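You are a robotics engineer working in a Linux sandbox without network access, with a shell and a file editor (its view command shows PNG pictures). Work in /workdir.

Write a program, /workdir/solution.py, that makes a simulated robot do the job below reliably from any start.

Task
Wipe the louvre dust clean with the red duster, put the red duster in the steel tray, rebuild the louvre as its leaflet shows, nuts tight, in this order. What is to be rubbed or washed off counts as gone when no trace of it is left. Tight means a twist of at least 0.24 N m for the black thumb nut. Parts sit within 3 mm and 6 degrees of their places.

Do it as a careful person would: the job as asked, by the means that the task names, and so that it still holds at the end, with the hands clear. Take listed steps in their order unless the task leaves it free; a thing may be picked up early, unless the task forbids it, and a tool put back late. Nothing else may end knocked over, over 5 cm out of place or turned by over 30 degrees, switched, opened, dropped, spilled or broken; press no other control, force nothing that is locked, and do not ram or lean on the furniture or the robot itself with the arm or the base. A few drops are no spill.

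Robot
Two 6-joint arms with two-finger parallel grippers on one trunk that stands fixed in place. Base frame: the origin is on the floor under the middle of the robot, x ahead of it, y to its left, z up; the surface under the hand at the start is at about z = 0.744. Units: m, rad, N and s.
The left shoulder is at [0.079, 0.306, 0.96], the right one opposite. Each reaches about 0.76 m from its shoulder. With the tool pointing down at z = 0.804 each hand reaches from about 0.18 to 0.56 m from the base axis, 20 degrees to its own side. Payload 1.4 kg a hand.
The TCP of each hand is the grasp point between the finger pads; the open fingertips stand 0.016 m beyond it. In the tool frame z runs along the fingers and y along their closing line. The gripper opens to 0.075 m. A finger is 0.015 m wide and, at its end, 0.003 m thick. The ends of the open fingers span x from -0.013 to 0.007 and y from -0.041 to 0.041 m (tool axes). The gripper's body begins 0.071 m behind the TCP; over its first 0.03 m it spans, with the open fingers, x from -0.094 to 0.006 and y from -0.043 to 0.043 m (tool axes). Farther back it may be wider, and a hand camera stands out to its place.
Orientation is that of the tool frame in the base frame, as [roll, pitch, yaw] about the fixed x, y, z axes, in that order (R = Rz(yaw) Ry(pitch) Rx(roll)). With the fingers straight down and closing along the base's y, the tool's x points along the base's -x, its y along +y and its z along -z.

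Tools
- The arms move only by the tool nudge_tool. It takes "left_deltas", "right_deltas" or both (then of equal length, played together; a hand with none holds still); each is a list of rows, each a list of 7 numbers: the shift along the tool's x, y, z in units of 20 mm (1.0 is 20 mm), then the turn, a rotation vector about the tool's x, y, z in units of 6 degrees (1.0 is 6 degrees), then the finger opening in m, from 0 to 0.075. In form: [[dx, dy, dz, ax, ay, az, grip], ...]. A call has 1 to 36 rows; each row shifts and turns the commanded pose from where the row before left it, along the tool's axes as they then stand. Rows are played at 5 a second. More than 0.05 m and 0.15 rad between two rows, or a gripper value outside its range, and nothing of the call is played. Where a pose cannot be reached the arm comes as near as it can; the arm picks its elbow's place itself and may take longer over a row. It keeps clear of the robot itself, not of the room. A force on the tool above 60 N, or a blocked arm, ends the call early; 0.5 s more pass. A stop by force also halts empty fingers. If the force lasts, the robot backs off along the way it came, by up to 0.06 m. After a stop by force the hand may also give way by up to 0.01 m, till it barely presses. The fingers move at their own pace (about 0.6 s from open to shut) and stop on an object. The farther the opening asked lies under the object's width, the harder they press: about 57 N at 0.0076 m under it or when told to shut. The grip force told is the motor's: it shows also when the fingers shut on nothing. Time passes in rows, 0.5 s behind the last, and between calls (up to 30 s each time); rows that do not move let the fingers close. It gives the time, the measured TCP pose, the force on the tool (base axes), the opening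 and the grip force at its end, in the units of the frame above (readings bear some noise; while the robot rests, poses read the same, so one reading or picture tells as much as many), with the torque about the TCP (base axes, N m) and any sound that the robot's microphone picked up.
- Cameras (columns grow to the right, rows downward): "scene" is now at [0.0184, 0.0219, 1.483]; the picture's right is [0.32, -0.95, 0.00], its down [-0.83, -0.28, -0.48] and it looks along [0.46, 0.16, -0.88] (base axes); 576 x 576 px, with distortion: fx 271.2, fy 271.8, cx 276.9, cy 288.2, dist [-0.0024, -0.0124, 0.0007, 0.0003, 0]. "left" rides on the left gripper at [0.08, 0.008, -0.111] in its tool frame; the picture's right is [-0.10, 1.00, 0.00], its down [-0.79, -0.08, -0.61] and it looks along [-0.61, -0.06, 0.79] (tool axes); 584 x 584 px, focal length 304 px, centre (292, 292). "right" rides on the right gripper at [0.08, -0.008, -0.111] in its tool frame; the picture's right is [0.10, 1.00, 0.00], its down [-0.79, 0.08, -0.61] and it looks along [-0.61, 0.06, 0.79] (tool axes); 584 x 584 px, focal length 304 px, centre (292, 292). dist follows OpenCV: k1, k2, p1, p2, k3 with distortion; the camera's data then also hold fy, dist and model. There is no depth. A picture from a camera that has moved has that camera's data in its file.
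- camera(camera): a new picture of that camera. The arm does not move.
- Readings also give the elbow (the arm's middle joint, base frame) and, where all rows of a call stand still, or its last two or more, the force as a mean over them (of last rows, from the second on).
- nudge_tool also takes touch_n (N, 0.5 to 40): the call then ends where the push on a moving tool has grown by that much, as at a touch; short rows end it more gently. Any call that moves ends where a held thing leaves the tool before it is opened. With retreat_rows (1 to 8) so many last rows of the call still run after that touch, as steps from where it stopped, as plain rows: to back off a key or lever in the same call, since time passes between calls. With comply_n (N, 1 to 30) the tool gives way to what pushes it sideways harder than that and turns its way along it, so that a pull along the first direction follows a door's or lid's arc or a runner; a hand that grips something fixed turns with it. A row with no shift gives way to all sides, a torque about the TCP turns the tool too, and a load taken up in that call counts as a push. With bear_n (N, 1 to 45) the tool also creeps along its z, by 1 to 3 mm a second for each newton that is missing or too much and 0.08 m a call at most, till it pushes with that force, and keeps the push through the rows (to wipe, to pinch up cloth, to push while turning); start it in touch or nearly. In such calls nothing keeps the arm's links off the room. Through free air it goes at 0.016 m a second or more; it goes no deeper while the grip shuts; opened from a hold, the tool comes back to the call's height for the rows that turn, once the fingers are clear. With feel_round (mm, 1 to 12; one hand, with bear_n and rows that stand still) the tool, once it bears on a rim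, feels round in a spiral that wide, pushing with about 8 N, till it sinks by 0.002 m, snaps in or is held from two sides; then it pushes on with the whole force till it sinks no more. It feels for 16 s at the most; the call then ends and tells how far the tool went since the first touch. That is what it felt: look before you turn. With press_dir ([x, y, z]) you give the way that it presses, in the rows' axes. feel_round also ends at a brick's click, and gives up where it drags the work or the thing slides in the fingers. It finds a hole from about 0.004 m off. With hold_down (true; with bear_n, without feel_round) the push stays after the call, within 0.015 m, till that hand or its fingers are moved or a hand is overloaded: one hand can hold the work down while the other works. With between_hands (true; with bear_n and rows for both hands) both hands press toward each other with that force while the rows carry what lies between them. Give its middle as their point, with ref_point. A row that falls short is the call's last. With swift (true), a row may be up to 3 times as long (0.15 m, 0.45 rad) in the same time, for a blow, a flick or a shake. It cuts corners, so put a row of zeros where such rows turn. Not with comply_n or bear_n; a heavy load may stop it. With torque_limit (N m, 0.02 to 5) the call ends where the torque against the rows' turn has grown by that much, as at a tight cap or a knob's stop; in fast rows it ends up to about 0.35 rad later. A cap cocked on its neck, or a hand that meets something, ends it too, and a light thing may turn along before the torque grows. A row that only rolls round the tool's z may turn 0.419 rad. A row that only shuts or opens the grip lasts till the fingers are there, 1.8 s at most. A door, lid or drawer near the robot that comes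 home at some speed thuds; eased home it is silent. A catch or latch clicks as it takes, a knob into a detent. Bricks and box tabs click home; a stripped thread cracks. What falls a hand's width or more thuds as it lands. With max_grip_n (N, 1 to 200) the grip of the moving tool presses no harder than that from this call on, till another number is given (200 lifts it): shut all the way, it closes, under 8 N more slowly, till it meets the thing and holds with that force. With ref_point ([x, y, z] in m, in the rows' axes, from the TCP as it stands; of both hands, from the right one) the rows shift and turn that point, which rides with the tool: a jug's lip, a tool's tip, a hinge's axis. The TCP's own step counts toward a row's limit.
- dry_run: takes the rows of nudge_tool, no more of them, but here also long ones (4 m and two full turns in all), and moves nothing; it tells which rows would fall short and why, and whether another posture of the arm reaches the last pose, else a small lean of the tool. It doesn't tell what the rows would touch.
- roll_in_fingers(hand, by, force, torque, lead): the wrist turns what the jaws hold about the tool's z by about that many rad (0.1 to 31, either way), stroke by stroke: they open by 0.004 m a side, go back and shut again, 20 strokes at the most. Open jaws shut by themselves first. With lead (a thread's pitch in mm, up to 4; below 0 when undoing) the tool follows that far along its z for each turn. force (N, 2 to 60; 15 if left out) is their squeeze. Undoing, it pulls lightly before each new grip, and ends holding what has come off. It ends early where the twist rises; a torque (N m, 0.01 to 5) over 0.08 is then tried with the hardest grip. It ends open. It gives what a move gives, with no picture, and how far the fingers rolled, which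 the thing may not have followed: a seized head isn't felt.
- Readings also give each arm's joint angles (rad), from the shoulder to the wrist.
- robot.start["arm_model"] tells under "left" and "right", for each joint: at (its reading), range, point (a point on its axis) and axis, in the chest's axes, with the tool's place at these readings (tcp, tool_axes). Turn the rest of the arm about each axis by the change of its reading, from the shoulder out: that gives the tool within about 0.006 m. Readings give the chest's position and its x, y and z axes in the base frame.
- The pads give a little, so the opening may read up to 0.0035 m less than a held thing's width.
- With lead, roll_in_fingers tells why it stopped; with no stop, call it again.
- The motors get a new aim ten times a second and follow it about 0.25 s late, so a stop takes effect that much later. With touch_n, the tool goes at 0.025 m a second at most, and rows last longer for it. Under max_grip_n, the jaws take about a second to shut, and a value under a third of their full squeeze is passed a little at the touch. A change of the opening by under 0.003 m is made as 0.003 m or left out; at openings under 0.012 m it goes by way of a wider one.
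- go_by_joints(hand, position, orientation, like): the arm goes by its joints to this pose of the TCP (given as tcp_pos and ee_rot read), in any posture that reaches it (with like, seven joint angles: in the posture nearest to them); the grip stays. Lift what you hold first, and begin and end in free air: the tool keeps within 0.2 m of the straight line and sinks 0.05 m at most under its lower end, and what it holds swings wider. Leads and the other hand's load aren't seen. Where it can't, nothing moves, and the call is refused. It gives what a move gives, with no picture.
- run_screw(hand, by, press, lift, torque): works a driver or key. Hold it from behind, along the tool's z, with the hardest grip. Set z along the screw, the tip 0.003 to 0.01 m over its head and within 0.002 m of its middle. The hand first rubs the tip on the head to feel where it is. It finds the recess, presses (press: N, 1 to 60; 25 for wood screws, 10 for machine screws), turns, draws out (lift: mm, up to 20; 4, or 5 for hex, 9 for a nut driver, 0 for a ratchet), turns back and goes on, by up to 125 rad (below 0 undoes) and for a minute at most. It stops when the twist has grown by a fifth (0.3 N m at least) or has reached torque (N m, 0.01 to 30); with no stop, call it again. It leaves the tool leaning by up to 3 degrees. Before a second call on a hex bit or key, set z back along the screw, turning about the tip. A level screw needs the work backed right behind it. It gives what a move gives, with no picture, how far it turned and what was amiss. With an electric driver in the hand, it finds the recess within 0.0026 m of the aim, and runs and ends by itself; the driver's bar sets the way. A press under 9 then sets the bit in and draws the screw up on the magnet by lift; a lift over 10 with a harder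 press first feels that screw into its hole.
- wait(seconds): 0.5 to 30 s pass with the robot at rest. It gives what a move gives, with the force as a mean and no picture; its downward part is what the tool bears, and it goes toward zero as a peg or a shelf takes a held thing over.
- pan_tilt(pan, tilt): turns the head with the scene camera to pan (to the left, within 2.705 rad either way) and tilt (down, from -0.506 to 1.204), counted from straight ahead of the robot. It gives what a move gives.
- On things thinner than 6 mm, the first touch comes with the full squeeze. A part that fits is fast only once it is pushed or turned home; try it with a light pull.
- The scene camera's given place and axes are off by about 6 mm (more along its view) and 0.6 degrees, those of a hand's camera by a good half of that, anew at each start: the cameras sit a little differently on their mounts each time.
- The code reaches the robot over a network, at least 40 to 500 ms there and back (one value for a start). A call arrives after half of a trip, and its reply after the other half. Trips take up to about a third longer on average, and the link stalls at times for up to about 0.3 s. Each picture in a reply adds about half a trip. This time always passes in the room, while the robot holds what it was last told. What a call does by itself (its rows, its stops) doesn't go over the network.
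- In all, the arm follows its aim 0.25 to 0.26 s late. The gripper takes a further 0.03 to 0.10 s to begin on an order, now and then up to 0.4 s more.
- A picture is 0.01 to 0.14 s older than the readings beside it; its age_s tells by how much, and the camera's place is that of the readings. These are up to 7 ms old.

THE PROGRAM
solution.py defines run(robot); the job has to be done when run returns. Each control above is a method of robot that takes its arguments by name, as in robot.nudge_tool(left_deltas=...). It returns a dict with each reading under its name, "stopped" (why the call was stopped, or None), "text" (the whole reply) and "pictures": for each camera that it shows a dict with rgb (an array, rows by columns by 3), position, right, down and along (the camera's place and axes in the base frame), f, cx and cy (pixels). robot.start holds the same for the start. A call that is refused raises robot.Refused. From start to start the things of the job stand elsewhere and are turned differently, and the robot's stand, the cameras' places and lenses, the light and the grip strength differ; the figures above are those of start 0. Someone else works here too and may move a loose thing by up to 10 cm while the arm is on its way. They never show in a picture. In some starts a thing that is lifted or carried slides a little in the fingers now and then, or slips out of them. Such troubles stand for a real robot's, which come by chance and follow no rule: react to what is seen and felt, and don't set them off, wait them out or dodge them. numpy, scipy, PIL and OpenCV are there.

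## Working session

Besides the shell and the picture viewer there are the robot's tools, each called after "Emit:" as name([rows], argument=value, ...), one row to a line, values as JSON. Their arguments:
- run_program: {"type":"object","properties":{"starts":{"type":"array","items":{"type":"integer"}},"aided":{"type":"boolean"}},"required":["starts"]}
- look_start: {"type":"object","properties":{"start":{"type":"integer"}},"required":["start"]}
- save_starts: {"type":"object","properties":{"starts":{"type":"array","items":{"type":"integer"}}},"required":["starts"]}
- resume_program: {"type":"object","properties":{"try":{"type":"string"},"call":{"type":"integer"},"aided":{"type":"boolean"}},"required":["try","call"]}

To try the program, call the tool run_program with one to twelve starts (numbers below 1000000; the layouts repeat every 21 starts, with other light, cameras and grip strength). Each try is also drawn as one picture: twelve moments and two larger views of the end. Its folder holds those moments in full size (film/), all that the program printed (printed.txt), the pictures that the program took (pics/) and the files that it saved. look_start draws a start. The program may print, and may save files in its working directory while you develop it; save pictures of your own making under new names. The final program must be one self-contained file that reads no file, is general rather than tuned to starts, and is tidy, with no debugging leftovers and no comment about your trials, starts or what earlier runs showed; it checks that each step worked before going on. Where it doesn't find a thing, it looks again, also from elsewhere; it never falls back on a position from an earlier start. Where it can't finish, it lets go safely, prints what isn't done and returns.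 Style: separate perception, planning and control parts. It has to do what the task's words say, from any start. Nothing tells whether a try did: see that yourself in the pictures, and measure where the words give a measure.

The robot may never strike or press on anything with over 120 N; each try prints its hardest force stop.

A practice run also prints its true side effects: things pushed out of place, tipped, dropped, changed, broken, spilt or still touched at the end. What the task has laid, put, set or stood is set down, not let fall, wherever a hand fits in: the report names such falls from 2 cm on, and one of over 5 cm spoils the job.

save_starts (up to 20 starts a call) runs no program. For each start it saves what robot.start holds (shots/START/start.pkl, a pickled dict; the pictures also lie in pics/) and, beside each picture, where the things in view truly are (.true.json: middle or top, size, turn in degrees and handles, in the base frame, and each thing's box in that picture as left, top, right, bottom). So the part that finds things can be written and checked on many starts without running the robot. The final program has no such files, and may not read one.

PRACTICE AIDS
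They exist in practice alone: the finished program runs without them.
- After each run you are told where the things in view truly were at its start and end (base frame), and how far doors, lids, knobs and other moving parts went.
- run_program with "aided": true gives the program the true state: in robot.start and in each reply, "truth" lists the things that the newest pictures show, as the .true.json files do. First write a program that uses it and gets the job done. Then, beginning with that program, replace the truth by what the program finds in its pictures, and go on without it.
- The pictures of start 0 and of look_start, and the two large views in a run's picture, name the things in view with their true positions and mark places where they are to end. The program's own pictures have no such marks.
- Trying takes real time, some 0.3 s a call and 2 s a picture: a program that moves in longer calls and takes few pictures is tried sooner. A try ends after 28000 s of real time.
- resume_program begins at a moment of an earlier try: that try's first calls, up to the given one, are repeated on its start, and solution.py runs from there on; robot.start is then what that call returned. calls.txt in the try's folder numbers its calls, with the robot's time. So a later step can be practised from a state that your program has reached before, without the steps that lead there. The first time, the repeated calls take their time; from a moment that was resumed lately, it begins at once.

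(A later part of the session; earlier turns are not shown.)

```bash
cd /workdir && cat src/20_shapes.py && sed -n 1,300p src/85_handling.py
```

```text
# ======================================================================================================
# Shapes of the parts and of the hand
# ======================================================================================================

MM = 0.001
TABLE = -36 * MM
SLOTS = np.arange(4, -5, -1) * 28 * MM
STUDS = np.array([(87.5, 148.5), (87.5, -148.5), (-87.5, 148.5), (-87.5, -148.5)]) * MM
STUD_TOP = 20 * MM


def ring_of(corners, z=0.0):
    """The edges round a level face given in mm; counter-clockwise corners have the face inside."""
    points = np.c_[corners, np.full(len(corners), z)] * MM
    return list(zip(points, np.roll(points, -1, 0)))


def rectangle(u0, u1, v0, v1):
    return [(u0, v0), (u1, v0), (u1, v1), (u0, v1)]


def circle(radius, middle=(0, 0), count=24):
    angles = np.arange(count) * 2 * np.pi / count
    return middle + radius * np.c_[np.cos(angles), np.sin(angles)]


def along_edges(edges, step, least=1):
    """Points spread over the edges, and the edges' directions there."""
    points, tangents = [], []
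    for a, b in edges:
        count = max(least, int(norm(b - a) / step))
        points.append(a + np.outer(np.arange(1, count + 1) / (count + 1), b - a))
        tangents.append(np.tile((b - a) / norm(b - a), (count, 1)))
    return np.vstack(points), np.vstack(tangents)


class Box:
    """A block that hangs below the middle of its top face."""

    def __init__(self, place, size):
        self.middle, self.half = place @ pose([0, 0, -size[2] / 2]), np.asarray(size) / 2

    @classmethod
    def between(cls, u0, u1, v0, v1, z0, z1):
        return cls(pose([(u0 + u1) / 2, (v0 + v1) / 2, z1]), (u1 - u0, v1 - v0, z1 - z0))

    @classmethod
    def round_line(cls, a, b, radius):
        along = (a - b) / norm(a - b)
        axes = rot_about(2, np.arctan2(along[1], along[0])) @ rot_about(1, np.arccos(np.clip(along[2], -1, 1)))
        return cls(pose(a + radius * along, axes), (2 * radius, 2 * radius, norm(a - b) + 2 * radius))

    def grown(self, margin):
        return Box(self.middle @ pose((self.half[2] + margin) * UP), 2 * (self.half + margin))

    def local(self, points):
        return (points - place_of(self.middle)) @ self.middle[:3, :3]

    def distance(self, points):
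        beyond = np.abs(self.local(points)) - self.half
        return norm(np.maximum(beyond, 0)) + np.minimum(beyond.max(-1), 0)

    def hides(self, points, eye):
        start = self.local(eye)
        way = self.local(points) - start + 1e-12
        near, far = (-self.half - start) / way, (self.half - start) / way
        enters, leaves = np.minimum(near, far).max(-1), np.maximum(near, far).min(-1)
        return (enters < leaves) & (enters < 1) & (leaves > 0)

    def corners(self):
        return apply(self.middle, np.array(list(itertools.product((-1, 1), repeat=3))) * self.half)


class Shape:
    """A thing as the cameras see it: its edges, and the tones in which it stands out inside them."""

    def __init__(self, tones, edges, step, least=1):
        self.tones, self.edges = tones, along_edges(edges, step, least)

    def outline(self, eye):
        return self.edges


class Part:
    """A loose part. Its origin is the middle of its top face and its x runs along it."""

    def __init__(self, name, tones, size, holes=(), creases=False, stand=()):
        self.name, self.tones, self.size, self.creases = name, tones, np.array(size) * MM, creases
        self.stand = np.array(stand) * MM
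        self.rim = ring_of(rectangle(-size[0] / 2, size[0] / 2, -size[1] / 2, size[1] / 2))
        outward = np.c_[circle(1, count=16), np.zeros(16)]
        self.holes = [((radius * outward + (middle, 0, 0)) * MM, np.cross(outward, UP)) for middle, radius in holes]

    def edges(self, eye, creases=False):
        """The block's silhouette, and if asked for, the creases between its top and its long sides."""
        down = -self.size[2] * UP
        shown = [np.cross(b - a, UP) @ (eye - a) > 0 for a, b in self.rim]
        edges = []
        for i, (a, b) in enumerate(self.rim):
            if (creases and i % 2 == 0) or not shown[i]:
                edges.append((a, b))
            if shown[i]:
                edges.append((a + down, b + down))
            if shown[i] != shown[i - 1]:
                edges.append((a, a + down) if shown[i] else (a + down, a))
        return edges

    def outline(self, eye):
        return tuple(np.vstack(column) for column in zip(along_edges(self.edges(eye, self.creases), 4 * MM, 6), *self.holes))

    def end_features(self, eye):
        """The silhouette at both ends; and the marks near them: holes, and the crease above an end's face."""
        points, tangents = along_edges(self.edges(eye), 4 * MM, 6)
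        ends = np.abs(points[:, 0]) > self.size[0] / 2 - 0.006
        creases = [along_edges([(a, b)], 4 * MM, 6) for a, b in self.rim[1::2] if np.cross(b - a, UP) @ (eye - a) > 0]
        return (points[ends], tangents[ends]), self.holes + creases * bool(self.size[2] > 0.01)

    def box(self, place, margin=0.0):
        return Box(raised(place, margin), self.size + 2 * margin)

    def stand_under(self, place):
        """Blocks for the rack that the part stands in; each is given by its x, its top, its length and width."""
        return [Box(place @ pose([x, 0, top]), (length, width, place[2, 3] + top - TABLE)) for x, top, length, width in self.stand]

    def top(self):
        return np.stack(grid(np.linspace(-0.4, 0.4, 24), (-0.2, 0.2), [0]), -1) * self.size

    def skin(self):
        shares = grid(np.linspace(-0.5, 0.5, int(self.size[0] / 0.015) + 2), (-0.5, 0.5), (0, -1))
        return np.stack(shares, -1) * self.size


class Nut(Part):
    def outline(self, eye):
        """Where a cylinder's side is seen, its outline follows the lower rim, elsewhere the upper one."""
        radius, height = self.size[0] / 2, self.size[2]
        rim = np.c_[circle(radius, count=48), np.zeros(48)]
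        faces_eye = (rim[:, :2] * (eye[:2] - rim[:, :2])).sum(1) > 0
        rim[faces_eye, 2] = -height
        keep = (faces_eye == np.roll(faces_eye, 1)) & (faces_eye == np.roll(faces_eye, -1))
        return rim[keep], np.cross(UP, rim[keep]) / radius


def frame_edges():
    half_opening = [(-85.1, -132), (-5.4, -132), (-5.4, -141.4), (5.4, -141.4), (5.4, -132), (85.1, -132)]
    half_band = [(119, -89.8), (141.1, -105.6), (143.5, -155.3), (154.3, -155.3)]
    edges = ring_of(rectangle(-103, 158, -165, 165))
    edges += ring_of((half_opening + [(-u, -v) for u, v in half_opening])[::-1])
    edges += ring_of((half_band + [(u, -v) for u, v in half_band[::-1]])[::-1])
    sides = np.r_[-132, np.add.outer(SLOTS[::-1] / MM, [-3.56, 3.56]).ravel(), 132].reshape(-1, 2)
    for v0, v1 in sides:
        for tooth, back in ((rectangle(73.7, 82, v0, v1), 1), (rectangle(-82, -73.7, v0, v1), 3)):
            edges += [edge for i, edge in enumerate(ring_of(tooth, -4.3))
                      if i != back and np.abs(np.array(edge)[:, 1]).min() < 130 * MM]
    return edges


FRAME = Shape(["light"], frame_edges(), 5 * MM, 2)
FRAME_BLOCKS = [Box.between(*np.array(limits) * MM) for limits in (
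    (-103, -73.7, -165, 165, -36, 0), (73.7, 158, -165, 165, -36, 0),
    (-103, 158, 132, 165, -36, 0), (-103, 158, -165, -132, -36, 0))]
FRAME_CORE = [Box(raised(block.middle, block.half[2] - 0.005), 2 * block.half) for block in FRAME_BLOCKS]
STUD_BLOCKS = [Box(pose([u, v, STUD_TOP]), (0.006, 0.006, STUD_TOP)) for u, v in STUDS]
FRAME_FEET = [Box(pose([u, v, TABLE + 0.006]), (0.026, 0.018, 0.006)) for u in (-0.057, 0.112) for v in (-0.173, 0.173)]
LEAFLET = Shape(["light"], ring_of(rectangle(0, 303, -215, 215)), 8 * MM)
LEAFLET_LEAN = pose(rotation=rot_about(1, -58 * DEG))
VANE = Part("vane", ["light"], (168, 4, 26), creases=True,
            stand=[(-57, -15, 14, 58), (57, -15, 14, 58), (0, -27, 128, 58)])
BAR = Part("tie bar", ["not green"], (280, 10, 16))
STRIP = Part("trim strip", ["bluish"], (326, 29, 6), holes=[(-148.5, 4), (148.5, 4)],
             stand=[(-100, -6, 16, 60), (100, -6, 16, 60), (0, -13, 200, 60)])
NUT = Nut("thumb nut", ["dark", "not green"], (23.2, 23.2, 13))
TRAY = Part("tray", [], (170, 140, 22))
DUSTER = Part("duster", [], (130, 130, 35))


class Hand:
    """The gripper in its tool axes. A finger's y counts from its inner face."""

    FINGER_EDGE = np.array([(-44.5, 1.8, -28.5), (-11.7, -0.1, 8.7), (-1.2, 0.3, 18), (6, 0.5, 15.1),
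                            (5.75, 2.7, 15.9), (5.7, 7.55, -10.9), (5.7, 21.3, -43.5)]) * MM
    FINGER_BLOCKS = [np.array([(-12, 0, 9), (-1.2, 0, 18), (6, 0, 16), (6, 3, 16), (-1.2, 3, 18), (-12, 3, 9),
                               (6, 0, -11), (6, 7.6, -11), (-29, 0, -11), (-29, 6, -11)]) * MM,
                     np.array([(6, 0, -11), (6, 7.6, -11), (-29, 0, -11), (-29, 6, -11), (6, 0, -53), (6, 25.5, -53),
                               (-70, 0, -53), (-70, 25.5, -53), (6, 0, -71), (6, 10, -71), (-80, 10, -71)]) * MM]
    BODY = Box.between(-0.094, 0.006, -0.052, 0.052, -0.101, -0.071)
    MOTOR = Box.between(-0.079, -0.009, -0.035, 0.035, -0.20, -0.101)
    CAMERA = Box(pose([0.08, 0, -0.111], rot_about(1, -37.7 * DEG)), (0.044, 0.044, 0.026))
    TIP = 18 * MM
    OPEN = 0.075

    @classmethod
    def fingers(cls, points, opening):
        return [(points + [0, opening / 2, 0]) * [1, side, 1] for side in (-1, 1)]

    @classmethod
    def finger_shape(cls, opening):
        first, second = cls.fingers(cls.FINGER_EDGE, opening)
        edges = list(zip(first[:-1], first[1:])) + list(zip(second[1:], second[:-1]))
        return Shape(["dark"], edges, 2.5 * MM)

    @classmethod
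    def blocks_in_view(cls, opening):
        fingers = [points for block in cls.FINGER_BLOCKS for points in cls.fingers(block, opening)]
        slider = Box.between(-0.06, 0.006, -opening / 2 - 0.026, opening / 2 + 0.026, -0.066, -0.055)
        neck = Box.between(-0.079, -0.009, -0.035, 0.035, -0.15, -0.101)
        return fingers + [box.corners() for box in (slider, cls.BODY, neck)]

    @classmethod
    def skin(cls, opening):
        """Points on the hand's edges, dense at the fingertips."""
        tip, root = cls.FINGER_BLOCKS
        lines = [(tip[a], tip[b]) for a, b in ((0, 8), (5, 9), (2, 6), (3, 7))]
        finger = np.vstack([tip, along_edges(lines, 5 * MM)[0], root[4:],
                            along_edges([(root[a], root[a + 4]) for a in range(4)], 12 * MM)[0]])
        boxes = [apply(box.middle, np.array(list(itertools.product((-1, 0, 1), (-1, 0, 1), (-1, 1)))) * box.half)
                 for box in (cls.BODY, cls.MOTOR, cls.CAMERA)]
        return np.vstack(cls.fingers(finger, opening)), np.vstack(boxes)


# ======================================================================================================
# Control: taking parts up and fitting them
# ======================================================================================================


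class Seat:
    """How a kind of part goes into its place, and where an end of it may stay (aside, up) if it does not.

    Lengths are in mm, and heights count from where the part ends.
    """

    def __init__(self, part, tones, misfits, clear, entry, proud, rest=0, play=0.8, bias=0, leads_with=0, pitch=0, shown_at=0, slack=(4, 6)):
        self.part, self.tones, self.pitch = part, tones, pitch * DEG
        self.misfits = [np.array([0, aside, up]) * MM for aside, up in misfits]
        self.clear, self.entry, self.rest, self.play, self.bias, self.shown_at = np.array([clear, entry, rest, play, bias, shown_at]) * MM
        self.proud, self.slack = proud * MM, np.array([9, *slack]) * MM
        self.key = pose([leads_with * MM, 0, -part.size[2]])

    def shift_to_show(self, eye):
        """How far along to hold the part so that a camera at this point in the part's axes sees its end stand out."""
        return self.shown_at + 0.7 * np.clip(eye[0] + self.part.size[0] / 2, 0, 0.06) * (self.part is VANE)

    def holds(self, goal, place):
        """Whether a part that is seen at this place is down in the seat."""
        ends = ends_of(self.part, inv(goal) @ place)
        misses = ends[ends[:, 0].argsort()] - ends_of(self.part, pose())
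        level = misses[:, 2].max() < self.proud and place[2, 2] > 0.95
        return bool(level and np.abs(misses[:, 1]).max() < 0.004 and (np.abs(misses.mean(0)) < self.slack).all())


SEATS = {seat.part: seat for seat in (
    Seat(VANE, ["light", "yellow"], [(0, 26)], clear=26, entry=22, proud=6.5, play=1.1, bias=1.4, shown_at=15),
    Seat(BAR, ["dark", "bluish"], [(0, 8), (5, 8), (-5, 8)], clear=8, entry=8, proud=4.5, play=1.2, shown_at=-14, slack=(1.4, 3.1)),
    Seat(STRIP, ["bluish", "dark"], [(0, 20), (20, 0), (-20, 0)], clear=20, entry=18.5, proud=5, leads_with=-148.5, pitch=-4),
    Seat(NUT, ["dark"], [(0, 4)], clear=14, entry=14, proud=2.6, rest=6, bias=0.8))}


class Fitter:
    """Takes rigid parts up, sets them down and works them into their seats."""

    SAG = 0.012
    BEFORE_GRASP = [(-25, 0, 60), (-25, 0, 80), (-10, 0, 60), (0, 0, 60), (0, 0, 80), (0, 0, 100)]
    AFTER_RELEASE = np.array([(ahead, aside, up) for aside in (100, 70, 40) for up in (60, 90) for ahead in (-15, 10, -45)])

    def __init__(self, workplace):
        self.workplace, self.room = workplace, workplace.room
        self.grasp = self.in_hand = None
        self.misgrasps = self.misfits = 0

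    @property
    def holding(self):
        if self.grasp is None or self.grasp.arm.grip > 0:
            return False
        width, height = self.grasp.thing.part.size[1:]
        return 0.45 * width < self.grasp.arm.opening < 1.35 * width + height * abs(self.grasp.hold[2, 1])

    def is_bound_for(self, goal):
        return norm(place_of(self.grasp.goal) - place_of(goal)) < 0.001

    def is_held_back(self):
        """Whether the hand was stopped by a nut that has caught its thread."""
        if not (self.holding and self.grasp.thing.part is NUT and self.grasp.arm.stopped):
            return False
        return norm(place_of(self.grasp.arm.tool @ self.in_hand) - place_of(self.grasp.goal)) < 0.015

    def look_closely(self, plan):
        """The thing that a plan is for, as the hand's camera sees it from just above."""
        self.workplace.use(plan.arm)
        self.workplace.travel(plan.arm, lookout(self.room, plan.arm.calibration, plan.tool, self.BEFORE_GRASP), grip=Hand.OPEN)
        return self.workplace.seen_again(plan.thing, plan.arm)

    def plan(self, things, goals):
        """A grasp for one of the goals; else one for a stopover; else a drag. Also tells whether it is the first."""
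        part, arms = things[0].part, self.workplace.arms
        direct = plan = best_grasp(self.room, arms, things, goals)
        places = stopovers(self.room, arms, part, goals, direct.cost - AWKWARD / 2) if direct.cost > AWKWARD else []
        if places:
            plan = min(direct, best_grasp(self.room, arms, things, places, rough=True), key=lambda grasp: grasp.cost)
        if np.isinf(plan.cost) and part is NUT:
            plan = best_drag(self.room, arms, things, lambda nut: best_grasp(self.room, arms, [nut], goals + places).cost < 4)
        if np.isinf(plan.cost):
            for thing in things:
                self.workplace.refute(thing)
            raise Trouble(f"no hand can get at the {part.name}")
        return plan, plan is direct

    def take(self, things, goals):
        """Picks up the handiest of these things in such a way that it can go to one of the goals."""
        viewed = []
        for _ in range(12):
            plan, direct = self.plan(things, goals)
            alike = [arm is plan.arm and norm(untwist(inv(tool) @ plan.tool) * np.repeat([0.03, 1], 3)) < 0.03 for arm, tool in viewed]
            if not any(alike[-1:]):
                viewed.append((plan.arm, plan.tool))
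                planned_for, plan.thing = plan.thing.place, self.look_closely(plan)
                things = [plan.thing]
                if not any(alike) or np.abs(ends_of(plan.thing.part, plan.thing.place) - ends_of(plan.thing.part, planned_for)).max() > 0.012:
                    continue
            if direct:
                return self.pick(plan)
            if isinstance(plan, Drag):
                plan.arm.drag(plan.tool, plan.way)
                plan.thing.place = shifted(plan.thing.place, 0.8 * plan.way)
            else:
                self.pick(plan)
                self.set_down()
            viewed = []
        raise Trouble(f"the {things[0].part.name} does not come to hand")

    def pick(self, grasp):
        arm, thing, tool = grasp.arm, grasp.thing, raised(grasp.tool, -0.002 * min(self.misgrasps, 2))
        above = raised(tool, grasp.grip.depth + 0.01)
        arm.glide(raised(tool, HOVER - 0.01), grasp.grip.opening, step=0.01)
        arm.glide(above, step=0.008)
        arm.settle(above, 0.0015)
        for _ in range(2):
            arm.press(tool)
            if abs(arm.miss(tool)[5]) < 0.002:
                break
        arm.set_fingers(0, grasp.grip.force)
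        if thing.part is NUT and abs(arm.opening - NUT.size[2]) < 0.003:
            self.tip_over(grasp)
            raise Trouble("the nut stood on its rim")
        self.grasp, self.room.held, self.misfits = grasp, thing, 0
        self.misgrasps = 0 if self.holding else self.misgrasps + 1
        self.in_hand = grasp.grip.between_pads(inv(arm.tool) @ thing.place @ grasp.turn, arm.opening)
        if self.holding:
            self.room.bare_stands += [(thing.part, box) for box in thing.stand]
            thing.stand = []
            clear = lifted(self.room, arm.calibration, tool, self.load())
            if norm((place_of(clear) - place_of(tool))[:2]) > 0.001:
                arm.glide(raised(tool, 0.035), step=0.008)
            arm.glide(clear, step=0.008)
        if not self.holding:
            raise Trouble(f"the fingers did not get the {thing.part.name}")

    def tip_over(self, grasp):
        """Pushes a nut that stands on its rim between the fingers over to the freer side."""
        arm, tool = grasp.arm, raised(grasp.tool, 0.016)
        ends = shifted(tool, np.outer([-0.03, 0.03], tool[:3, 1]))
        arm.set_fingers(grasp.grip.opening)
        arm.glide(tool)
        arm.press(ends[self.room.clearance(ends, grasp.grip.opening, [grasp.thing], table=False).argmax()], step=0.008)
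        self.room.lose(grasp.thing)

    def load(self):
        """Points of the part in tool axes, as it is held and as it may sag."""
        skin = self.grasp.thing.part.skin()
        return apply(self.in_hand, np.vstack([skin, skin - self.SAG * UP]))

    def carry(self, height):
        """Brings the part over its goal and looks how it sits in the fingers. Tells whether it is seen there."""
        arm, part, tool = self.grasp.arm, self.grasp.thing.part, self.grasp.goal @ inv(self.in_hand)
        seat = SEATS[part]
        tool = shifted(tool, seat.shift_to_show(place_of(inv(self.in_hand) @ arm.calibration.mount)) * self.grasp.goal[:3, 0])
        self.workplace.travel(arm, within_reach(arm.calibration, raised(tool, max(height + 0.02, 0.055))), self.load())
        for lift in (0, 0.008):
            arm.glide(raised(tool, height + lift), step=0.008)
            picture = self.workplace.picture(arm)
            if not self.holding:
                raise Trouble(f"the {part.name} has slipped out of the fingers")
            place = held_place(picture, part, arm.tool @ self.in_hand, arm.tool @ pose(Grip.PAD), seat.tones)
            if place is not None:
                self.in_hand = inv(arm.tool) @ place
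                return True
        return False

    def set_down(self):
        """Lowers the part onto a flat place."""
        self.carry(0.025)
        for _ in range(3):
            self.grasp.arm.glide(raised(self.grasp.goal @ inv(self.in_hand), 0.025))
            self.grasp.arm.press(raised(self.grasp.goal @ inv(self.in_hand), self.grasp.overhang - 0.002))
            if self.release():
                return
        raise Trouble(f"the {self.grasp.thing.part.name} does not come off the fingers")

    def put_back(self):
        """Sets the part down where it was taken from, to be looked for anew."""
        thing = self.grasp.thing
        self.grasp.goal = thing.place @ self.grasp.turn
        self.set_down()
        self.room.lose(thing)

    def put_aside(self):
        """Sets the part down at a stopover that this grasp reaches, or else where it was taken from."""
        arm, thing = self.grasp.arm, self.grasp.thing
        places = [place @ turn for place in stopovers(self.room, self.workplace.arms, thing.part, [self.grasp.goal]) for turn in self.grasp.grip.turns]
        places = np.array([thing.place @ self.grasp.turn] + places)
        costs = hand_costs(self.room, arm.calibration, raised(places @ inv(self.in_hand), self.grasp.overhang + 0.005), arm.opening + 0.008, [thing])
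        self.grasp.goal = places[np.argmin(np.r_[10, costs[1:]])]
        self.set_down()

    def rake(self, nut, is_handy, goal):
        """Draws a far nut nearer with a trim strip, and puts the strip down on the way to its goal."""
        strokes = rake_strokes(self.room, nut, is_handy)
        if not strokes:
            self.workplace.refute(nut)
            raise Trouble("a nut cannot be drawn within reach")
        self.take(self.room.all_of(STRIP), [place for place, _ in strokes])
        _, way = min(strokes, key=lambda stroke: norm(place_of(stroke[0]) - place_of(self.grasp.goal)))
        start, self.grasp.goal = self.grasp.goal, shifted(self.grasp.goal, way)
        self.carry(0.04)
        self.grasp.arm.glide(raised(start @ inv(self.in_hand), 0.03), step=0.012)
        self.grasp.arm.drag(raised(start @ inv(self.in_hand), -0.003), way)
        self.room.things.remove(nut)
        self.grasp.goal = goal
        self.put_aside()

    def insert(self):
        """Works the part into its seat. Tells whether it has gone in far enough to be let go."""
        arm, seat = self.grasp.arm, SEATS[self.grasp.thing.part]
        key, hold = self.grasp.goal @ seat.key, inv(self.in_hand @ seat.key)
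        entering, point = key @ pose([seat.bias, 0, 0], rot_about(1, seat.pitch)) @ hold, place_of(inv(hold))
        self.misfits += 1
        if seat.part is BAR:
            return BarLayer(arm, self.grasp.goal, self.in_hand).lay_in()
        arm.poise(raised(entering, seat.clear + 0.004), point, seat.play)
        if seat.part is NUT:
            return NutSetter(arm, entering, point).set_on() and self.holding
        if not self.work_in(entering, point, seat):
            return False
        if seat.part is STRIP:
            return self.swing_onto_far_stud(key, hold)
        home = raised(entering, -0.003)
        arm.press(home)
        if arm.miss(home)[5] > 0.006:
            arm.play(arm.led(shifted(home, np.c_[np.tile(circle(0.003, count=6), (2, 1)), np.zeros(12)])))
            arm.press(home)
        return self.holding and arm.miss(entering)[5] < seat.clear - 0.001

    def work_in(self, tool, point, seat):
        """Presses the part past the height at which it enters its seat; where it stays on top, it feels round ever wider."""
        arm = self.grasp.arm
        for reach in (0, 0.004, 0.007):
            if reach:
                arm.comb(raised(tool, arm.miss(tool)[5] + 0.001), point, reach)
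            arm.press(shifted(tool, np.r_[bool(reach) * arm.miss(tool)[3:5], seat.entry - 0.01]))
            miss = (apply(arm.tool, [point]) - apply(tool, [point]))[0]
            if miss[2] < seat.entry - 0.0048:
                return norm(miss[:2]) < 0.009 and miss[2] > -0.003
        return self.is_caught(tool, point)

    def is_caught(self, tool, point):
        """Whether the seat keeps a point of the part from moving sideways. A part that has slid in the fingers is in sooner."""
        arm, places = self.grasp.arm, []
        tool, aside = raised(tool, arm.miss(tool)[5] + 0.001), 0.008 * self.grasp.goal[:3, 1]
        for side in (1, -1, 0):
            arm.press(shifted(tool, side * aside), step=0.004)
            places.append(apply(arm.tool, [point])[0])
        return norm(places[0] - places[1]) < 0.007

    def swing_onto_far_stud(self, key, hold):
        """With the strip on its near stud, lowers its far end while swinging it. Tells whether it then lies straight."""
        arm, phases = self.grasp.arm, np.arange(1, 17) / 16
        for angle, pitch in ((1.2, -4), (1.5, -1), (2.0, 2)):
            turns = rot_about(2, angle * DEG * np.sin(2 * np.pi * phases)) @ rot_about(1, (pitch + 3 * phases) * DEG)
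            arm.play(arm.led(key @ pose(0.0045 * UP, turns) @ hold) + arm.strain(place_of(inv(hold)), 2.5 * key[:3, 0]))
        arm.play([arm.q])
        fit = Fit(self.workplace.picture(arm), STRIP, self.grasp.goal, spread((0.5, 2.5, 1.2), (1, 1, 2)), key, tones=SEATS[STRIP].tones)
        return fit.share > 0.45 and abs(fit.motion[2]) < 1.8 * DEG

    def release(self):
        """Lets go and lifts the hand. Tells whether the part stayed; a nut that clings to a finger is gripped again."""
        arm, thing = self.grasp.arm, self.grasp.thing
        arm.let_go(thing.part.size[1] + 0.009)
        arm.glide(raised(arm.tool, 0.04), step=0.008)
        if thing.part is NUT:
            arm.set_fingers(0, NutDriver.RUNNING_GRIP)
        if self.holding:
            return False
        thing.place, thing.astray = self.grasp.goal, not (thing.part is NUT and on_table(self.grasp.goal))
        self.grasp = self.room.held = None
        return True

    def sits_right(self, arm, tool, part, goal, rest=0.0):
        """Tells whether a part is down in its seat. Looks from both sides of a tool pose, and in doubt from farther off."""
        seat, seated, pictures = SEATS[part], raised(goal, rest), []
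        self.workplace.use(arm)
        for side in (1, -1):
            view = lookout(self.room, arm.calibration, tool, self.AFTER_RELEASE * [1, side, 1], steeply=True)
            self.workplace.travel(arm, view, grip=Hand.OPEN)
            pictures.append(self.workplace.picture(arm))
        self.room.things = [thing for thing in self.room.things if not (thing.part is part and SEARCHES[part].overlap(goal, thing.place))]
        screens = [thing.box() for thing in self.room.things if thing.fitted]
        seen = seated_place(pictures, part, seated, seat.misfits, seat.tones, screens)
        if seen is None or (part is not VANE and not seat.holds(seated, seen)):
            farther = self.workplace.look_about(arm, part, goal)
            opinions = self.workplace.hunt(pictures + farther, part, goal), seen, seated_place(farther, part, seated, seat.misfits, seat.tones, screens)
            seen = next((place for place in opinions if place is not None), None)
        if seen is None:
            return False
        fitted = seat.holds(seated, seen)
        self.room.things.append(Thing(part, goal if fitted else seen, fitted, not fitted))
        return fitted


class BarLayer:
```

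```bash
cd /workdir && cat src/70_arm.py && cat src/90_job.py
```

```text
# ======================================================================================================
# Control: moving one arm
# ======================================================================================================


class Trouble(Exception):
    """A step did not go as it should."""


class Arm:
    """Plays joint paths as rows of nudge_tool and keeps track of the commanded pose.

    The joints stick a few millimetres short of their aim. Rocking them ever less about the aim
    brings them to rest on it.
    """

    ROW_SHIFT, ROW_TURN, ROWS = 0.045, 0.14, 36
    LAG = np.array([5, 13, 8, 7, 8, 8]) * 0.001
    STIFFNESS = np.array([250, 250, 250, 60, 30, 30])
    ROCKING = np.array([0.6, 0, 0, 0, 1, 1])
    SETTLING = np.r_[np.linspace(0.022, 0.004, 8) * (-1) ** np.arange(8), 0]

    def __init__(self, robot, name, side):
        self.robot, self.name, self.kinematics = robot, name, Kinematics(side)
        self.calibration, self.whites, self.parked = None, [], False
        self.lag, self.trim = self.LAG, np.zeros(6)
        self.take(robot.start)
        self.aim, self.grip = self.reading, Hand.OPEN
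        self.told_mount = inv(self.reading) @ Picture(robot.start["pictures"][name]).told

    def take(self, reply):
        def value(key):
            return reply[f"{self.name}_{key}"]

        self.reading = pose(value("tcp_pos"), Rotation.from_euler("xyz", value("ee_rot")).as_matrix())
        self.q = self.kinematics.inverse(self.reading)
        self.opening, self.squeeze = value("gripper_width"), value("gripper_force")
        self.force, self.moment = np.array(value("wrist_force")), np.array(value("moment"))
        self.angles, self.stopped = value("joint angles"), reply["stopped"]

    @property
    def tool(self):
        return self.calibration.tool(self.q)

    @property
    def aimed_joints(self):
        return self.kinematics.inverse(self.aim)

    def links(self):
        joints = apply(self.calibration.base(self.calibration.values), self.kinematics.chain(self.q)[0])
        return [(joints[i], joints[i + 1]) for i in (1, 2, 3)]

    def blocks(self):
        """The links and the hand, with some room round them."""
        hand = Box(self.tool @ pose([0.005, 0, 0.03]), (0.24, 0.15, 0.26))
        return [Box.round_line(a, b, 0.05) for a, b in self.links()] + [hand]

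    def silhouette(self):
        """Convex sets of points that cover the arm in a picture."""
        ball = np.array([way for way in itertools.product((-1, 0, 1), repeat=3) if any(way)])
        ball = 0.058 * ball / norm(ball)[:, None]
        hand = Hand.blocks_in_view(self.opening) + [Hand.MOTOR.corners(), np.vstack([Hand.CAMERA.corners(), Hand.MOTOR.corners()[:4]])]
        return [np.vstack([a + ball, b + ball]) for a, b in self.links()] + [apply(self.tool, points) for points in hand]

    def rows_to(self, joints, grips, longest):
        aims, rows, last = self.kinematics.forward(joints), [], self.aim
        for aim, grip in zip(aims, grips):
            step = untwist(inv(last) @ aim)
            pieces = int(max(norm(step[3:]) / self.ROW_SHIFT, norm(step[:3]) / self.ROW_TURN) / longest) + 1
            for piece in blend(last, aim, np.arange(1, pieces + 1) / pieces):
                step = untwist(inv(last) @ piece)
                rows.append(([*step[3:] / 0.02, *step[:3] / (6 * DEG), grip], piece))
                last = piece
        return rows

    def anchor(self):
        """Rows count from the commanded pose, which no reading tells and which the robot may shift. This sets it anew."""
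        orientation = Rotation.from_matrix(self.aim[:3, :3]).as_euler("xyz")
        try:
            self.take(self.robot.go_by_joints(hand=self.name, position=place_of(self.aim).tolist(),
                                              orientation=orientation.tolist(), like=list(self.angles)))
        except self.robot.Refused:
            if norm(place_of(self.reading) - place_of(self.aim)) > 0.012:
                self.aim = self.reading

    def play(self, joints, grip=None, may_stop=False, **options):
        """Runs through joint angles, one row each. Tells whether all rows ran."""
        grips = np.broadcast_to(self.grip if grip is None else grip, len(joints)).clip(0, Hand.OPEN)
        rows = self.rows_to(np.asarray(joints), grips, 3 if options.get("swift") else 1)
        self.parked = False
        for first in range(0, len(rows), self.ROWS):
            deltas, aims = zip(*rows[first:first + self.ROWS])
            try:
                self.take(self.robot.nudge_tool(**{f"{self.name}_deltas": np.round(deltas, 6).tolist()}, **options))
            except self.robot.Refused as refusal:
                raise Trouble(f"a move was refused: {refusal}") from None
            self.aim, self.grip = self.reading if self.stopped else aims[-1], deltas[-1][6]
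            if self.stopped and may_stop:
                return False
            if self.stopped:
                raise Trouble(f"the {self.name} arm stopped: {self.stopped}")
        return True

    def paced(self, path, speed=1.0):
        """A dense joint path thinned out to rows that start and end gently."""
        steps = untwist(inv(self.kinematics.forward(path[:-1])) @ self.kinematics.forward(path[1:]))
        effort = np.r_[0, np.cumsum(np.maximum(norm(steps[:, 3:]) / self.ROW_SHIFT, norm(steps[:, :3]) / self.ROW_TURN) + 1e-9)]
        count = int(1.25 * effort[-1] / speed) + 2
        shares = 0.6 * np.arange(1, count + 1) / count + 0.4 * eased(count)
        return np.stack([np.interp(shares * effort[-1], effort, column) for column in path.T], 1)

    def led(self, tools):
        """Rows through true poses, each joint's aim leading by as much as that joint lags."""
        joints = self.calibration.joints(tools)
        leads = [np.zeros(6)]
        for step in np.diff(np.vstack([self.q, joints]), axis=0):
            leads.append(np.clip(leads[-1] + step / 0.008, -1, 1))
        return joints + self.trim + self.lag * leads[1:] * np.abs(leads[1:])

    def line(self, tool, step=0.005):
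        way = untwist(inv(self.tool) @ tool)
        count = int(max(norm(way[3:]) / step, norm(way[:3]) / (6 * step))) + 1
        return self.led(blend(self.tool, tool, np.arange(1, count + 1) / count))

    def glide(self, tool, grip=None, step=0.005):
        """Moves straight to a true pose through free air, and learns from where the joints come to rest."""
        way = self.calibration.joints(tool) - self.q
        self.play(self.line(tool, step), grip)
        short = (self.calibration.joints(tool) - self.q) * np.sign(way)
        self.lag = np.clip(self.lag + 0.25 * np.clip(short, -0.006, 0.006) * (np.abs(way) > 0.025), 0.5 * self.LAG, 1.8 * self.LAG)

    def press(self, tool, step=0.005):
        """Moves straight toward a pose that something may keep it from reaching."""
        self.play(self.line(tool, step))

    def miss(self, tool):
        """From a true pose to the tool's own: turn and shift, in the room's axes."""
        return np.r_[rotvec(self.tool[:3, :3] @ tool[:3, :3].T), place_of(self.tool) - place_of(tool)]

    def settle(self, tool, tolerance=0.0007, tries=4):
        """Rocks the joints that move the tool sideways, ever less, until they rest where this pose wants them."""
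        joints = self.calibration.joints(tool)
        for _ in range(tries):
            aside = untwist(inv(tool) @ self.calibration.tool(np.where(self.ROCKING, self.q, joints)))
            if norm(aside[3:]) + 0.06 * norm(aside[:3]) < tolerance:
                break
            middle = np.where(self.ROCKING, joints, self.aimed_joints)
            self.play(middle + np.outer(self.SETTLING, self.ROCKING))

    def poise(self, tool, point, tolerance, tries=4):
        """Comes down to a pose until a point that rides with the tool is plumb above where it should be.

        What the load makes the joints sag is trimmed out of the aims that follow.
        """
        for attempt in range(tries):
            self.glide(raised(tool, 0.018), step=0.008)
            self.settle(raised(tool, 0.018), tolerance, 2)
            self.glide(tool)
            self.trim += 0.7 * np.clip(self.calibration.joints(tool) - self.q, -0.012, 0.012) * (self.ROCKING == 0)
            if norm((apply(self.tool, [point]) - apply(tool, [point]))[0] * [1, 1, 0.2]) < tolerance * (1 + attempt / 4):
                break

    def strain(self, point, forces):
        """How far the joints' aims must lead for a point of the tool to push with these forces."""
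        in_base = forces @ self.calibration.base(self.calibration.values)[:3, :3]
        return in_base @ self.kinematics.levers(self.q, point) / self.STIFFNESS

    def comb(self, tool, point, reach, force=3.5):
        """Bears down on a point of the tool and rubs it to and fro while creeping outward, so that no hole is missed."""
        count = 3 * int(2 * reach / 0.00075)
        track = np.c_[np.linspace(-reach, reach, count), (reach + 0.006) * np.cos(np.arange(count) * np.pi / 3)]
        tools = shifted(tool, track @ rot_about(2, heading_to(self.calibration, apply(tool, [point])[0]))[:, :2].T)
        self.play(self.led(raised(np.array([self.tool, tool, tools[0], tools[0]]), [0.005, 0.008, 0.008, 0.002])))
        joints = self.calibration.joints(tools)
        creep = np.sign(joints[-6:].sum(0) - joints[:6].sum(0)) * (self.ROCKING == 0)
        self.play(joints + self.trim + self.lag * creep + self.strain(point, -force * UP))

    def drag(self, tool, way):
        """Sets the shut fingertips down, draws them along and lifts them off."""
        self.glide(raised(tool, 0.02), 0.0, step=0.008)
        self.settle(raised(tool, 0.02), 0.002)
        self.press(tool)
        self.press(shifted(tool, way), step=0.008)
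        self.glide(within_reach(self.calibration, shifted(tool, 0.9 * way + HOVER * UP)), step=0.008)

    def set_fingers(self, opening, force=200):
        self.play([self.aimed_joints], opening, max_grip_n=force)

    def let_go(self, opening, may_stop=False):
        """Stops pressing, then opens the fingers."""
        self.play([self.q, self.q], [self.grip, opening], may_stop)


# ======================================================================================================
# The job
# ======================================================================================================


class Job:
    """The task's steps in their order. Each one checks its result, and raises Trouble to be tried again."""

    TRIES = 7
    STOCK = {DUSTER: 1, TRAY: 1, STRIP: 2, VANE: 9, BAR: 1, NUT: 4}
    STRIP_GOALS = [flat_pose(u, 0, STRIP.size[2], np.pi / 2) for u in STUDS[::2, 0]]
    NUT_GOALS = [pose([*stud, STRIP.size[2] + NUT.size[2]]) for stud in STUDS]

    def __init__(self, robot):
        self.robot, self.workplace, self.at_seat, self.attempt, self.rakings_left = robot, None, None, 0, 6
        self.steps = [("finding the louvre and its parts", "look_round"), ("wiping the dust off", "wipe"),
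                      ("putting the duster in the tray", "stow_duster"), ("clearing the frame's opening", "clear_opening")]
        self.steps += [(f"fitting vane {i + 1}", "fit", VANE, pose([0, v, 0])) for i, v in enumerate(SLOTS)]
        self.steps += [("fitting the tie bar", "fit", BAR, flat_pose(0, 0, 0.008, np.pi / 2))]
        self.steps += [("bringing the nuts within reach", "gather_nuts")]
        self.steps += [(f"fitting trim strip {i + 1}", "fit", STRIP, goal) for i, goal in enumerate(self.STRIP_GOALS)]
        self.steps += [(f"fitting and tightening nut {i + 1}", "screw_on", NUT, goal) for i, goal in enumerate(self.NUT_GOALS)]

    def look_round(self):
        if self.workplace is None:
            self.workplace = Workplace(self.robot)
            self.room, self.fitter, self.wiper = self.workplace.room, Fitter(self.workplace), Wiper(self.workplace)
        self.workplace.clear_view()
        self.workplace.find(self.STOCK)

    def wipe(self):
        """The last film of dust hardly shows, so the band is gone over twice before it is looked at."""
        for depth in (0.005, 0.01):
            self.wiper.fetch_for(self.wiper.stroke_ends())
            self.wiper.wipe(depth)
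        if not self.wiper.has_duster():
            raise Trouble("the duster slipped from the fingers")
        if self.wiper.dust_left():
            raise Trouble("some dust is still to be seen")

    def stow_duster(self):
        self.workplace.find({TRAY: 1})
        if not self.room.all_of(TRAY):
            raise Trouble("the tray is not to be found")
        tray = self.room.all_of(TRAY)[0]
        floor = place_of(tray.place) - (0.008, 0, TRAY.size[2] - 0.004)
        if all(np.isinf(leaning(self.room, arm, [floor + 0.02 * UP])[1]) for arm in self.workplace.arms):
            self.workplace.refute(tray)
            raise Trouble("no hand reaches the tray")
        self.wiper.fetch_for([floor + 0.02 * UP])
        self.wiper.lay(floor)
        if not self.room.all_of(TRAY):
            self.room.things.append(tray)
        if not any(cloth.lies_in(self.room.all_of(TRAY)[0], 0.96 - 0.035 * self.attempt) for cloth in self.room.all_of(DUSTER)):
            raise Trouble("the duster does not lie inside the tray")

    def clear_opening(self):
        """Nuts that lie inside the frame would be shut in by the vanes, so they are set aside first."""
        arm = self.workplace.nearest_arm(np.zeros(3))
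        for _ in range(5):
            inside = self.workplace.nuts_in_opening(arm)
            if not inside:
                return
            spots = free_spots(self.room, [arm.calibration], 0.05) or free_spots(self.room, [arm.calibration], 0.03)
            self.fitter.take(inside, [pose(spot + NUT.size[2] * UP) for spot in spots])
            self.fitter.set_down()
        raise Trouble("a nut still lies inside the frame")

    def gather_nuts(self):
        """A nut that the fingers cannot get behind is raked nearer while there is still a loose strip to do it with."""
        arms = self.workplace.arms
        if self.fitter.holding:
            self.fitter.put_aside()
        while self.rakings_left:
            self.workplace.find({NUT: len(STUDS), STRIP: 1})
            far = [nut for nut in self.room.all_of(NUT) if is_out_of_reach(self.room, arms, nut)]
            if not far or not self.room.all_of(STRIP):
                return
            self.rakings_left -= 1
            nut = self.workplace.seen_again(min(far, key=lambda nut: norm(place_of(nut.place))))
            self.fitter.rake(nut, lambda nut: best_grasp(self.room, arms, [nut], [nut.place], rough=True).cost < 2, self.STRIP_GOALS[0])

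    def fetch(self, part, goal):
        things = self.workplace.one_more(part)
        if not things:
            raise Trouble(f"no {part.name} is to be found")
        things = sorted((thing for thing in things if thing.astray), key=lambda thing: -thing.place[2, 3])[:1] or things
        if part is VANE:
            things = sorted(things, key=lambda thing: -thing.place[1, 3])[:1]
        self.fitter.take(things, [goal])

    def fit(self, part, goal):
        """After a try that got as far as the seat, looks there first, so that no seat gets a second part."""
        fitter, seat = self.fitter, SEATS[part]
        if fitter.holding and part is not VANE and (fitter.misfits > 1 or not fitter.is_bound_for(goal)):
            fitter.put_aside()
        elif not fitter.holding and self.at_seat and fitter.sits_right(*self.at_seat, part, goal, seat.rest):
            return
        if not fitter.holding:
            self.fetch(part, goal)
        if not fitter.carry(seat.clear + 0.012) and part in (BAR, STRIP) and self.attempt % 3 == 0:
            fitter.put_back()
            raise Trouble(f"the {part.name} does not sit in the fingers as it should")
        self.at_seat = fitter.grasp.arm, fitter.grasp.goal @ fitter.grasp.hold
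        if not (fitter.insert() and fitter.release()):
            raise Trouble(f"the {part.name} does not go into its seat")
        if not fitter.sits_right(*self.at_seat, part, goal, seat.rest):
            raise Trouble(f"the {part.name} is not seen down in its seat")

    def screw_on(self, part, goal):
        self.fit(part, goal)
        nut = min(self.room.all_of(part, fitted=True), key=lambda nut: norm(place_of(nut.place) - place_of(goal)))
        driver = NutDriver(self.workplace, nut)
        self.at_seat = driver.arm, driver.arm.tool
        torque = driver.run_down()
        if not self.fitter.sits_right(*self.at_seat, part, goal) or torque is None:
            raise Trouble("the nut has not come down tight")
        print(f"A nut is down and tight at {torque:.2f} N m.")

    def recover(self):
        """Backs the hands off the work, and forgets a part that a hand has lost."""
        if self.fitter.is_held_back():
            self.fitter.release()
        if self.fitter.grasp and not self.fitter.holding:
            self.fitter.grasp.arm.set_fingers(self.fitter.grasp.arm.opening + 0.012)
            self.room.held.place = self.fitter.grasp.arm.tool @ self.fitter.in_hand
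            self.room.lose(self.room.held)
            self.fitter.grasp = self.room.held = None
        for arm in self.workplace.arms:
            if arm.tool[2, 3] < 0.06:
                arm.press(within_reach(arm.calibration, raised(arm.tool, 0.07 - arm.tool[2, 3])), step=0.008)

    def do(self, action, *arguments):
        """Tries a step a few times. Gives what was wrong in the end, or None."""
        problem = self.at_seat = None
        for self.attempt in range(self.TRIES):
            try:
                if self.attempt and self.workplace:
                    self.recover()
                return getattr(self, action)(*arguments)
            except (Trouble, ValueError, IndexError) as trouble:
                problem = str(trouble)
        return problem

    def finish(self):
        """Puts down what a hand may still hold, and takes the hands clear."""
        self.recover()
        if self.fitter.holding:
            self.fitter.put_aside()
        if self.wiper.has_duster():
            self.wiper.lay(place_of(self.room.held.place) - DUSTER.size[2] * UP)
        for arm in self.workplace.arms:
            self.workplace.park(arm)

    def run(self):
        """After a step that cannot be done, only the steps of its own kind are still tried."""
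        failed = []
        while self.steps and all(step[1:3] == self.steps[0][1:3] for step in failed):
            problem = self.do(*self.steps[0][1:])
            step = self.steps.pop(0)
            if problem:
                failed.append(step)
                print(f"Not done: {step[0]}, as {problem}.")
            if self.workplace and (failed or not self.steps):
                self.do("finish")
        if self.steps:
            print("Not begun: " + ", ".join(step[0] for step in self.steps) + ".")
        elif not failed:
            print("The job is done.")


def run(robot):
    Job(robot).run()
```

```bash
cd /workdir && ls runs/060_start195 runs/060_start195/pics | head -60; ls runs/060_start195/film; ./lg 060_start195 380 470 | grep -v vanes | cut -c1-200
```

```text
runs/060_start195:
calls.txt
data.pkl
film
film.png
log.txt
pics
printed.txt
solution.py
state342.pkl
state506.pkl

runs/060_start195/pics:
392_right.json
392_right.png
396_right.json
396_right.png
406_right.json
406_right.png
422_right.json
422_right.png
438_right.json
438_right.png
445_right.json
445_right.png
455_right.json
455_right.png
470_right.json
470_right.png
486_right.json
486_right.png
493_right.json
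493_right.png
502_right.json
502_right.png
518_right.json
518_right.png
534_right.json
534_right.png
541_right.json
541_right.png
550_right.json
550_right.png
569_right.json
569_right.png
00_0s.png
01_48s.png
02_78s.png
03_122s.png
04_160s.png
05_224s.png
06_282s.png
07_392s.png
08_486s.png
09_668s.png
10_783s.png
11_892s.png

380  mv [1.8 4.3 10.4] ['true' ([5.3 3.5 11.0] 2)] mine [5.2 1.7 11.9] [-1.1 2.9 8.8]
380 laid False [3 3 9] [4 3 9] [2 3 9] [2 4 10] [2 4 11] [2 4 10]
380 TROUBLE the tie bar does not go into its seat |[-1.7 -0.4 -2] -1.7
385 held True fit 42/53/164 [0 0.2 0 0.6 0 0.1] ['true' ([-39.8 -15 31.0] 1)] mine [-39.1 -16 32.1 89.7] |[0.2 -0.1 4.9] 6.8
392 grasp right 0.36 [-40.6 -71.7 21.5] yaw 89.7 tilt 9.9 roll -0.3 -> [0 -72.4 12.5] yaw 90.0 tilt 10.0 roll 0.0 |[-0.1 0.1 0.2] 1.0
396 fingers 0.009 50.5
401 held True fit 32/45/164 [0 0.1 0 0.3 0 0] ['true' ([-2.7 -13.5 18.0] 0)] mine [-2.9 -14.2 19.3 90.3]
405  poise [-0.2 0.4 -0.3 0.5]
406  mv [3.9 2.7 7.6] ['true' ([2.3 3.2 14.0] 13)] mine [1.2 3.2 15.7] [-0.5 -0.1 3.9]
407  mv [3.7 2.3 6.9] ['true' ([2.3 3.2 13.0] 13)] mine [1.1 3.1 14.6] [1.5 0.7 3]
408  mv [1.2 3.2 6.9] ['true' ([1.3 3.1 14.0] 14)] mine [1 0.6 14.9] [-0.1 2.7 4]
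409  mv [1.2 2.3 8.4] ['true' ([2.4 2.2 15.0] 3)] mine [2.5 0.5 15.9] [-1.9 1.1 7]
410  mv [0.5 2.8 8.5] ['true' ([2.4 2.2 8.0] 1)] mine [2.6 0.5 9.3] [-1.5 1.1 6.7]
411  mv [0 3.1 8.5] ['true' ([2.4 2.2 8.0] 1)] mine [3.3 -0.1 9.3] [-1.4 3.4 6.7]
411 laid False [4 3 8] [4 2 7] [1 3 7] [1 2 8] [1 3 8] [0 3 9]
411 TROUBLE the tie bar does not go into its seat |[-2.2 -0.6 -2.1] -1.0
416 held True fit 37/47/164 [0 0.2 0 0.3 -0.1 0] ['true' ([-0.8 -13.3 17.0] 0)] mine [-0.4 -13.7 18.7 89.9]
420  poise [0.1 0.3 -0.1 0.4]
421  mv [3.2 3.7 7.8] ['true' ([2.3 3.2 15.0] 13)] mine [1.7 2.6 16.1] [-1.7 -0.9 5.2]
422  mv [4.5 2.7 7.4] ['true' ([3.3 3.3 14.0] 14)] mine [1.4 3.9 15] [1 0.1 3.4]
423  mv [1.7 3.9 7.5] ['true' ([2.3 3.2 14.0] 14)] mine [2 1.1 15.5] [1.1 3.7 5.6]
424  mv [1.4 2.8 8.8] ['true' ([3.4 2.3 15.0] 4)] mine [3.4 0.7 16.4] [-2.2 0.9 6.6]
425  mv [0.7 3.5 9.1] ['true' ([2.4 2.2 8.0] 2)] mine [2.6 0.7 9.8] [-2.6 0.9 5.3]
426  mv [0.3 3.6 9.1] ['true' ([2.4 2.2 8.0] 2)] mine [3.3 0.2 9.8] [-2 2 6.3]
426 laid False [3 4 8] [4 3 7] [2 4 8] [1 3 9] [1 3 9] [0 4 9]
426 TROUBLE the tie bar does not go into its seat |[-2.3 -0.9 -3.1] -2.4
431 held True fit 38/47/164 [0.1 0 0 0.4 0 -0.1] ['true' ([-38.8 -14.9 31.0] 0)] mine [-38.9 -15.3 32.4 89.8] |[0 -0.2 2.8] 5.2
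438 grasp right 0.36 [-40.6 -71.6 21.1] yaw 90.0 tilt 9.9 roll -0.2 -> [0 -72.4 12.5] yaw 90.0 tilt 10.0 roll 0.0 |[0.1 -0.4 0.6] 1.2
442 fingers 0.009 50.8
447 held True fit 38/47/164 [0 0.1 0 0.4 0 0] ['true' ([-1.7 -13.4 17.0] 0)] mine [-2 -14.1 18.2 89.9]
451  poise [0 0.5 0.1 -0.6]
452  mv [4.9 3.5 7.7] ['true' ([2.2 4.2 15.0] 12)] mine [1.7 4.3 15.8] [1.2 0.8 3.1]
453  mv [4.4 3 7.4] ['true' ([2.2 4.2 15.0] 13)] mine [1.6 3.7 16.2] [2.4 1 4.4]
454  SLID bar [4 2 0] tilt 13 h 15
454  mv [1.6 3.4 7.3] ['true' ([0.2 3.9 14.0] 13)] mine [1.5 1 15.4] [1.3 3.2 4.6]
455  mv [-0.2 2.1 8.5] ['true' ([2.5 1.2 14.0] 3)] mine [3.2 -0.7 14.8] [-1.7 2.1 6.5]
456  mv [-0.3 2.9 9] ['true' ([2.5 1.2 7.0] 1)] mine [3.3 -0.3 8.5] [-3.1 -0.4 6.2]
457  mv [-0.7 3.2 8.8] ['true' ([2.5 1.2 8.0] 1)] mine [3.3 -0.7 8.8] [0.1 3 6.3]
457 laid False [5 3 8] [4 3 7] [2 3 7] [0 2 8] [0 3 9] [-1 3 9]
457 TROUBLE the tie bar does not go into its seat |[-1.1 -0.3 -0.9] -1.9
462 held True fit 38/47/164 [0 0.2 0 0.7 -0.1 0.1] ['true' ([-0.9 -12.3 16.0] 0)] mine [-1.1 -13.5 17.9 90]
463  SLID bar [-4 -2 -1] tilt 12 h 38
466  poise [-0.1 0.5 -0.6 -0.1]
467  mv [3.7 4.6 8.2] ['true' ([3.1 4.3 15.0] 13)] mine [3.4 3 16.4] [-2.3 0.1 3.7]
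468  mv [5.1 3.8 8.3] ['true' ([3.1 4.3 15.0] 14)] mine [1.8 4.5 16.3] [1.3 0.2 4.2]
469  mv [2.3 4.1 8] ['true' ([2.2 4.2 15.0] 14)] mine [2.5 1.6 16.4] [0.2 3.8 5.1]
470  mv [2.8 4.4 9.2] ['true' ([5.3 3.5 16.0] 4)] mine [4.7 2.2 17.1] [-1.7 0.9 7.4]
```

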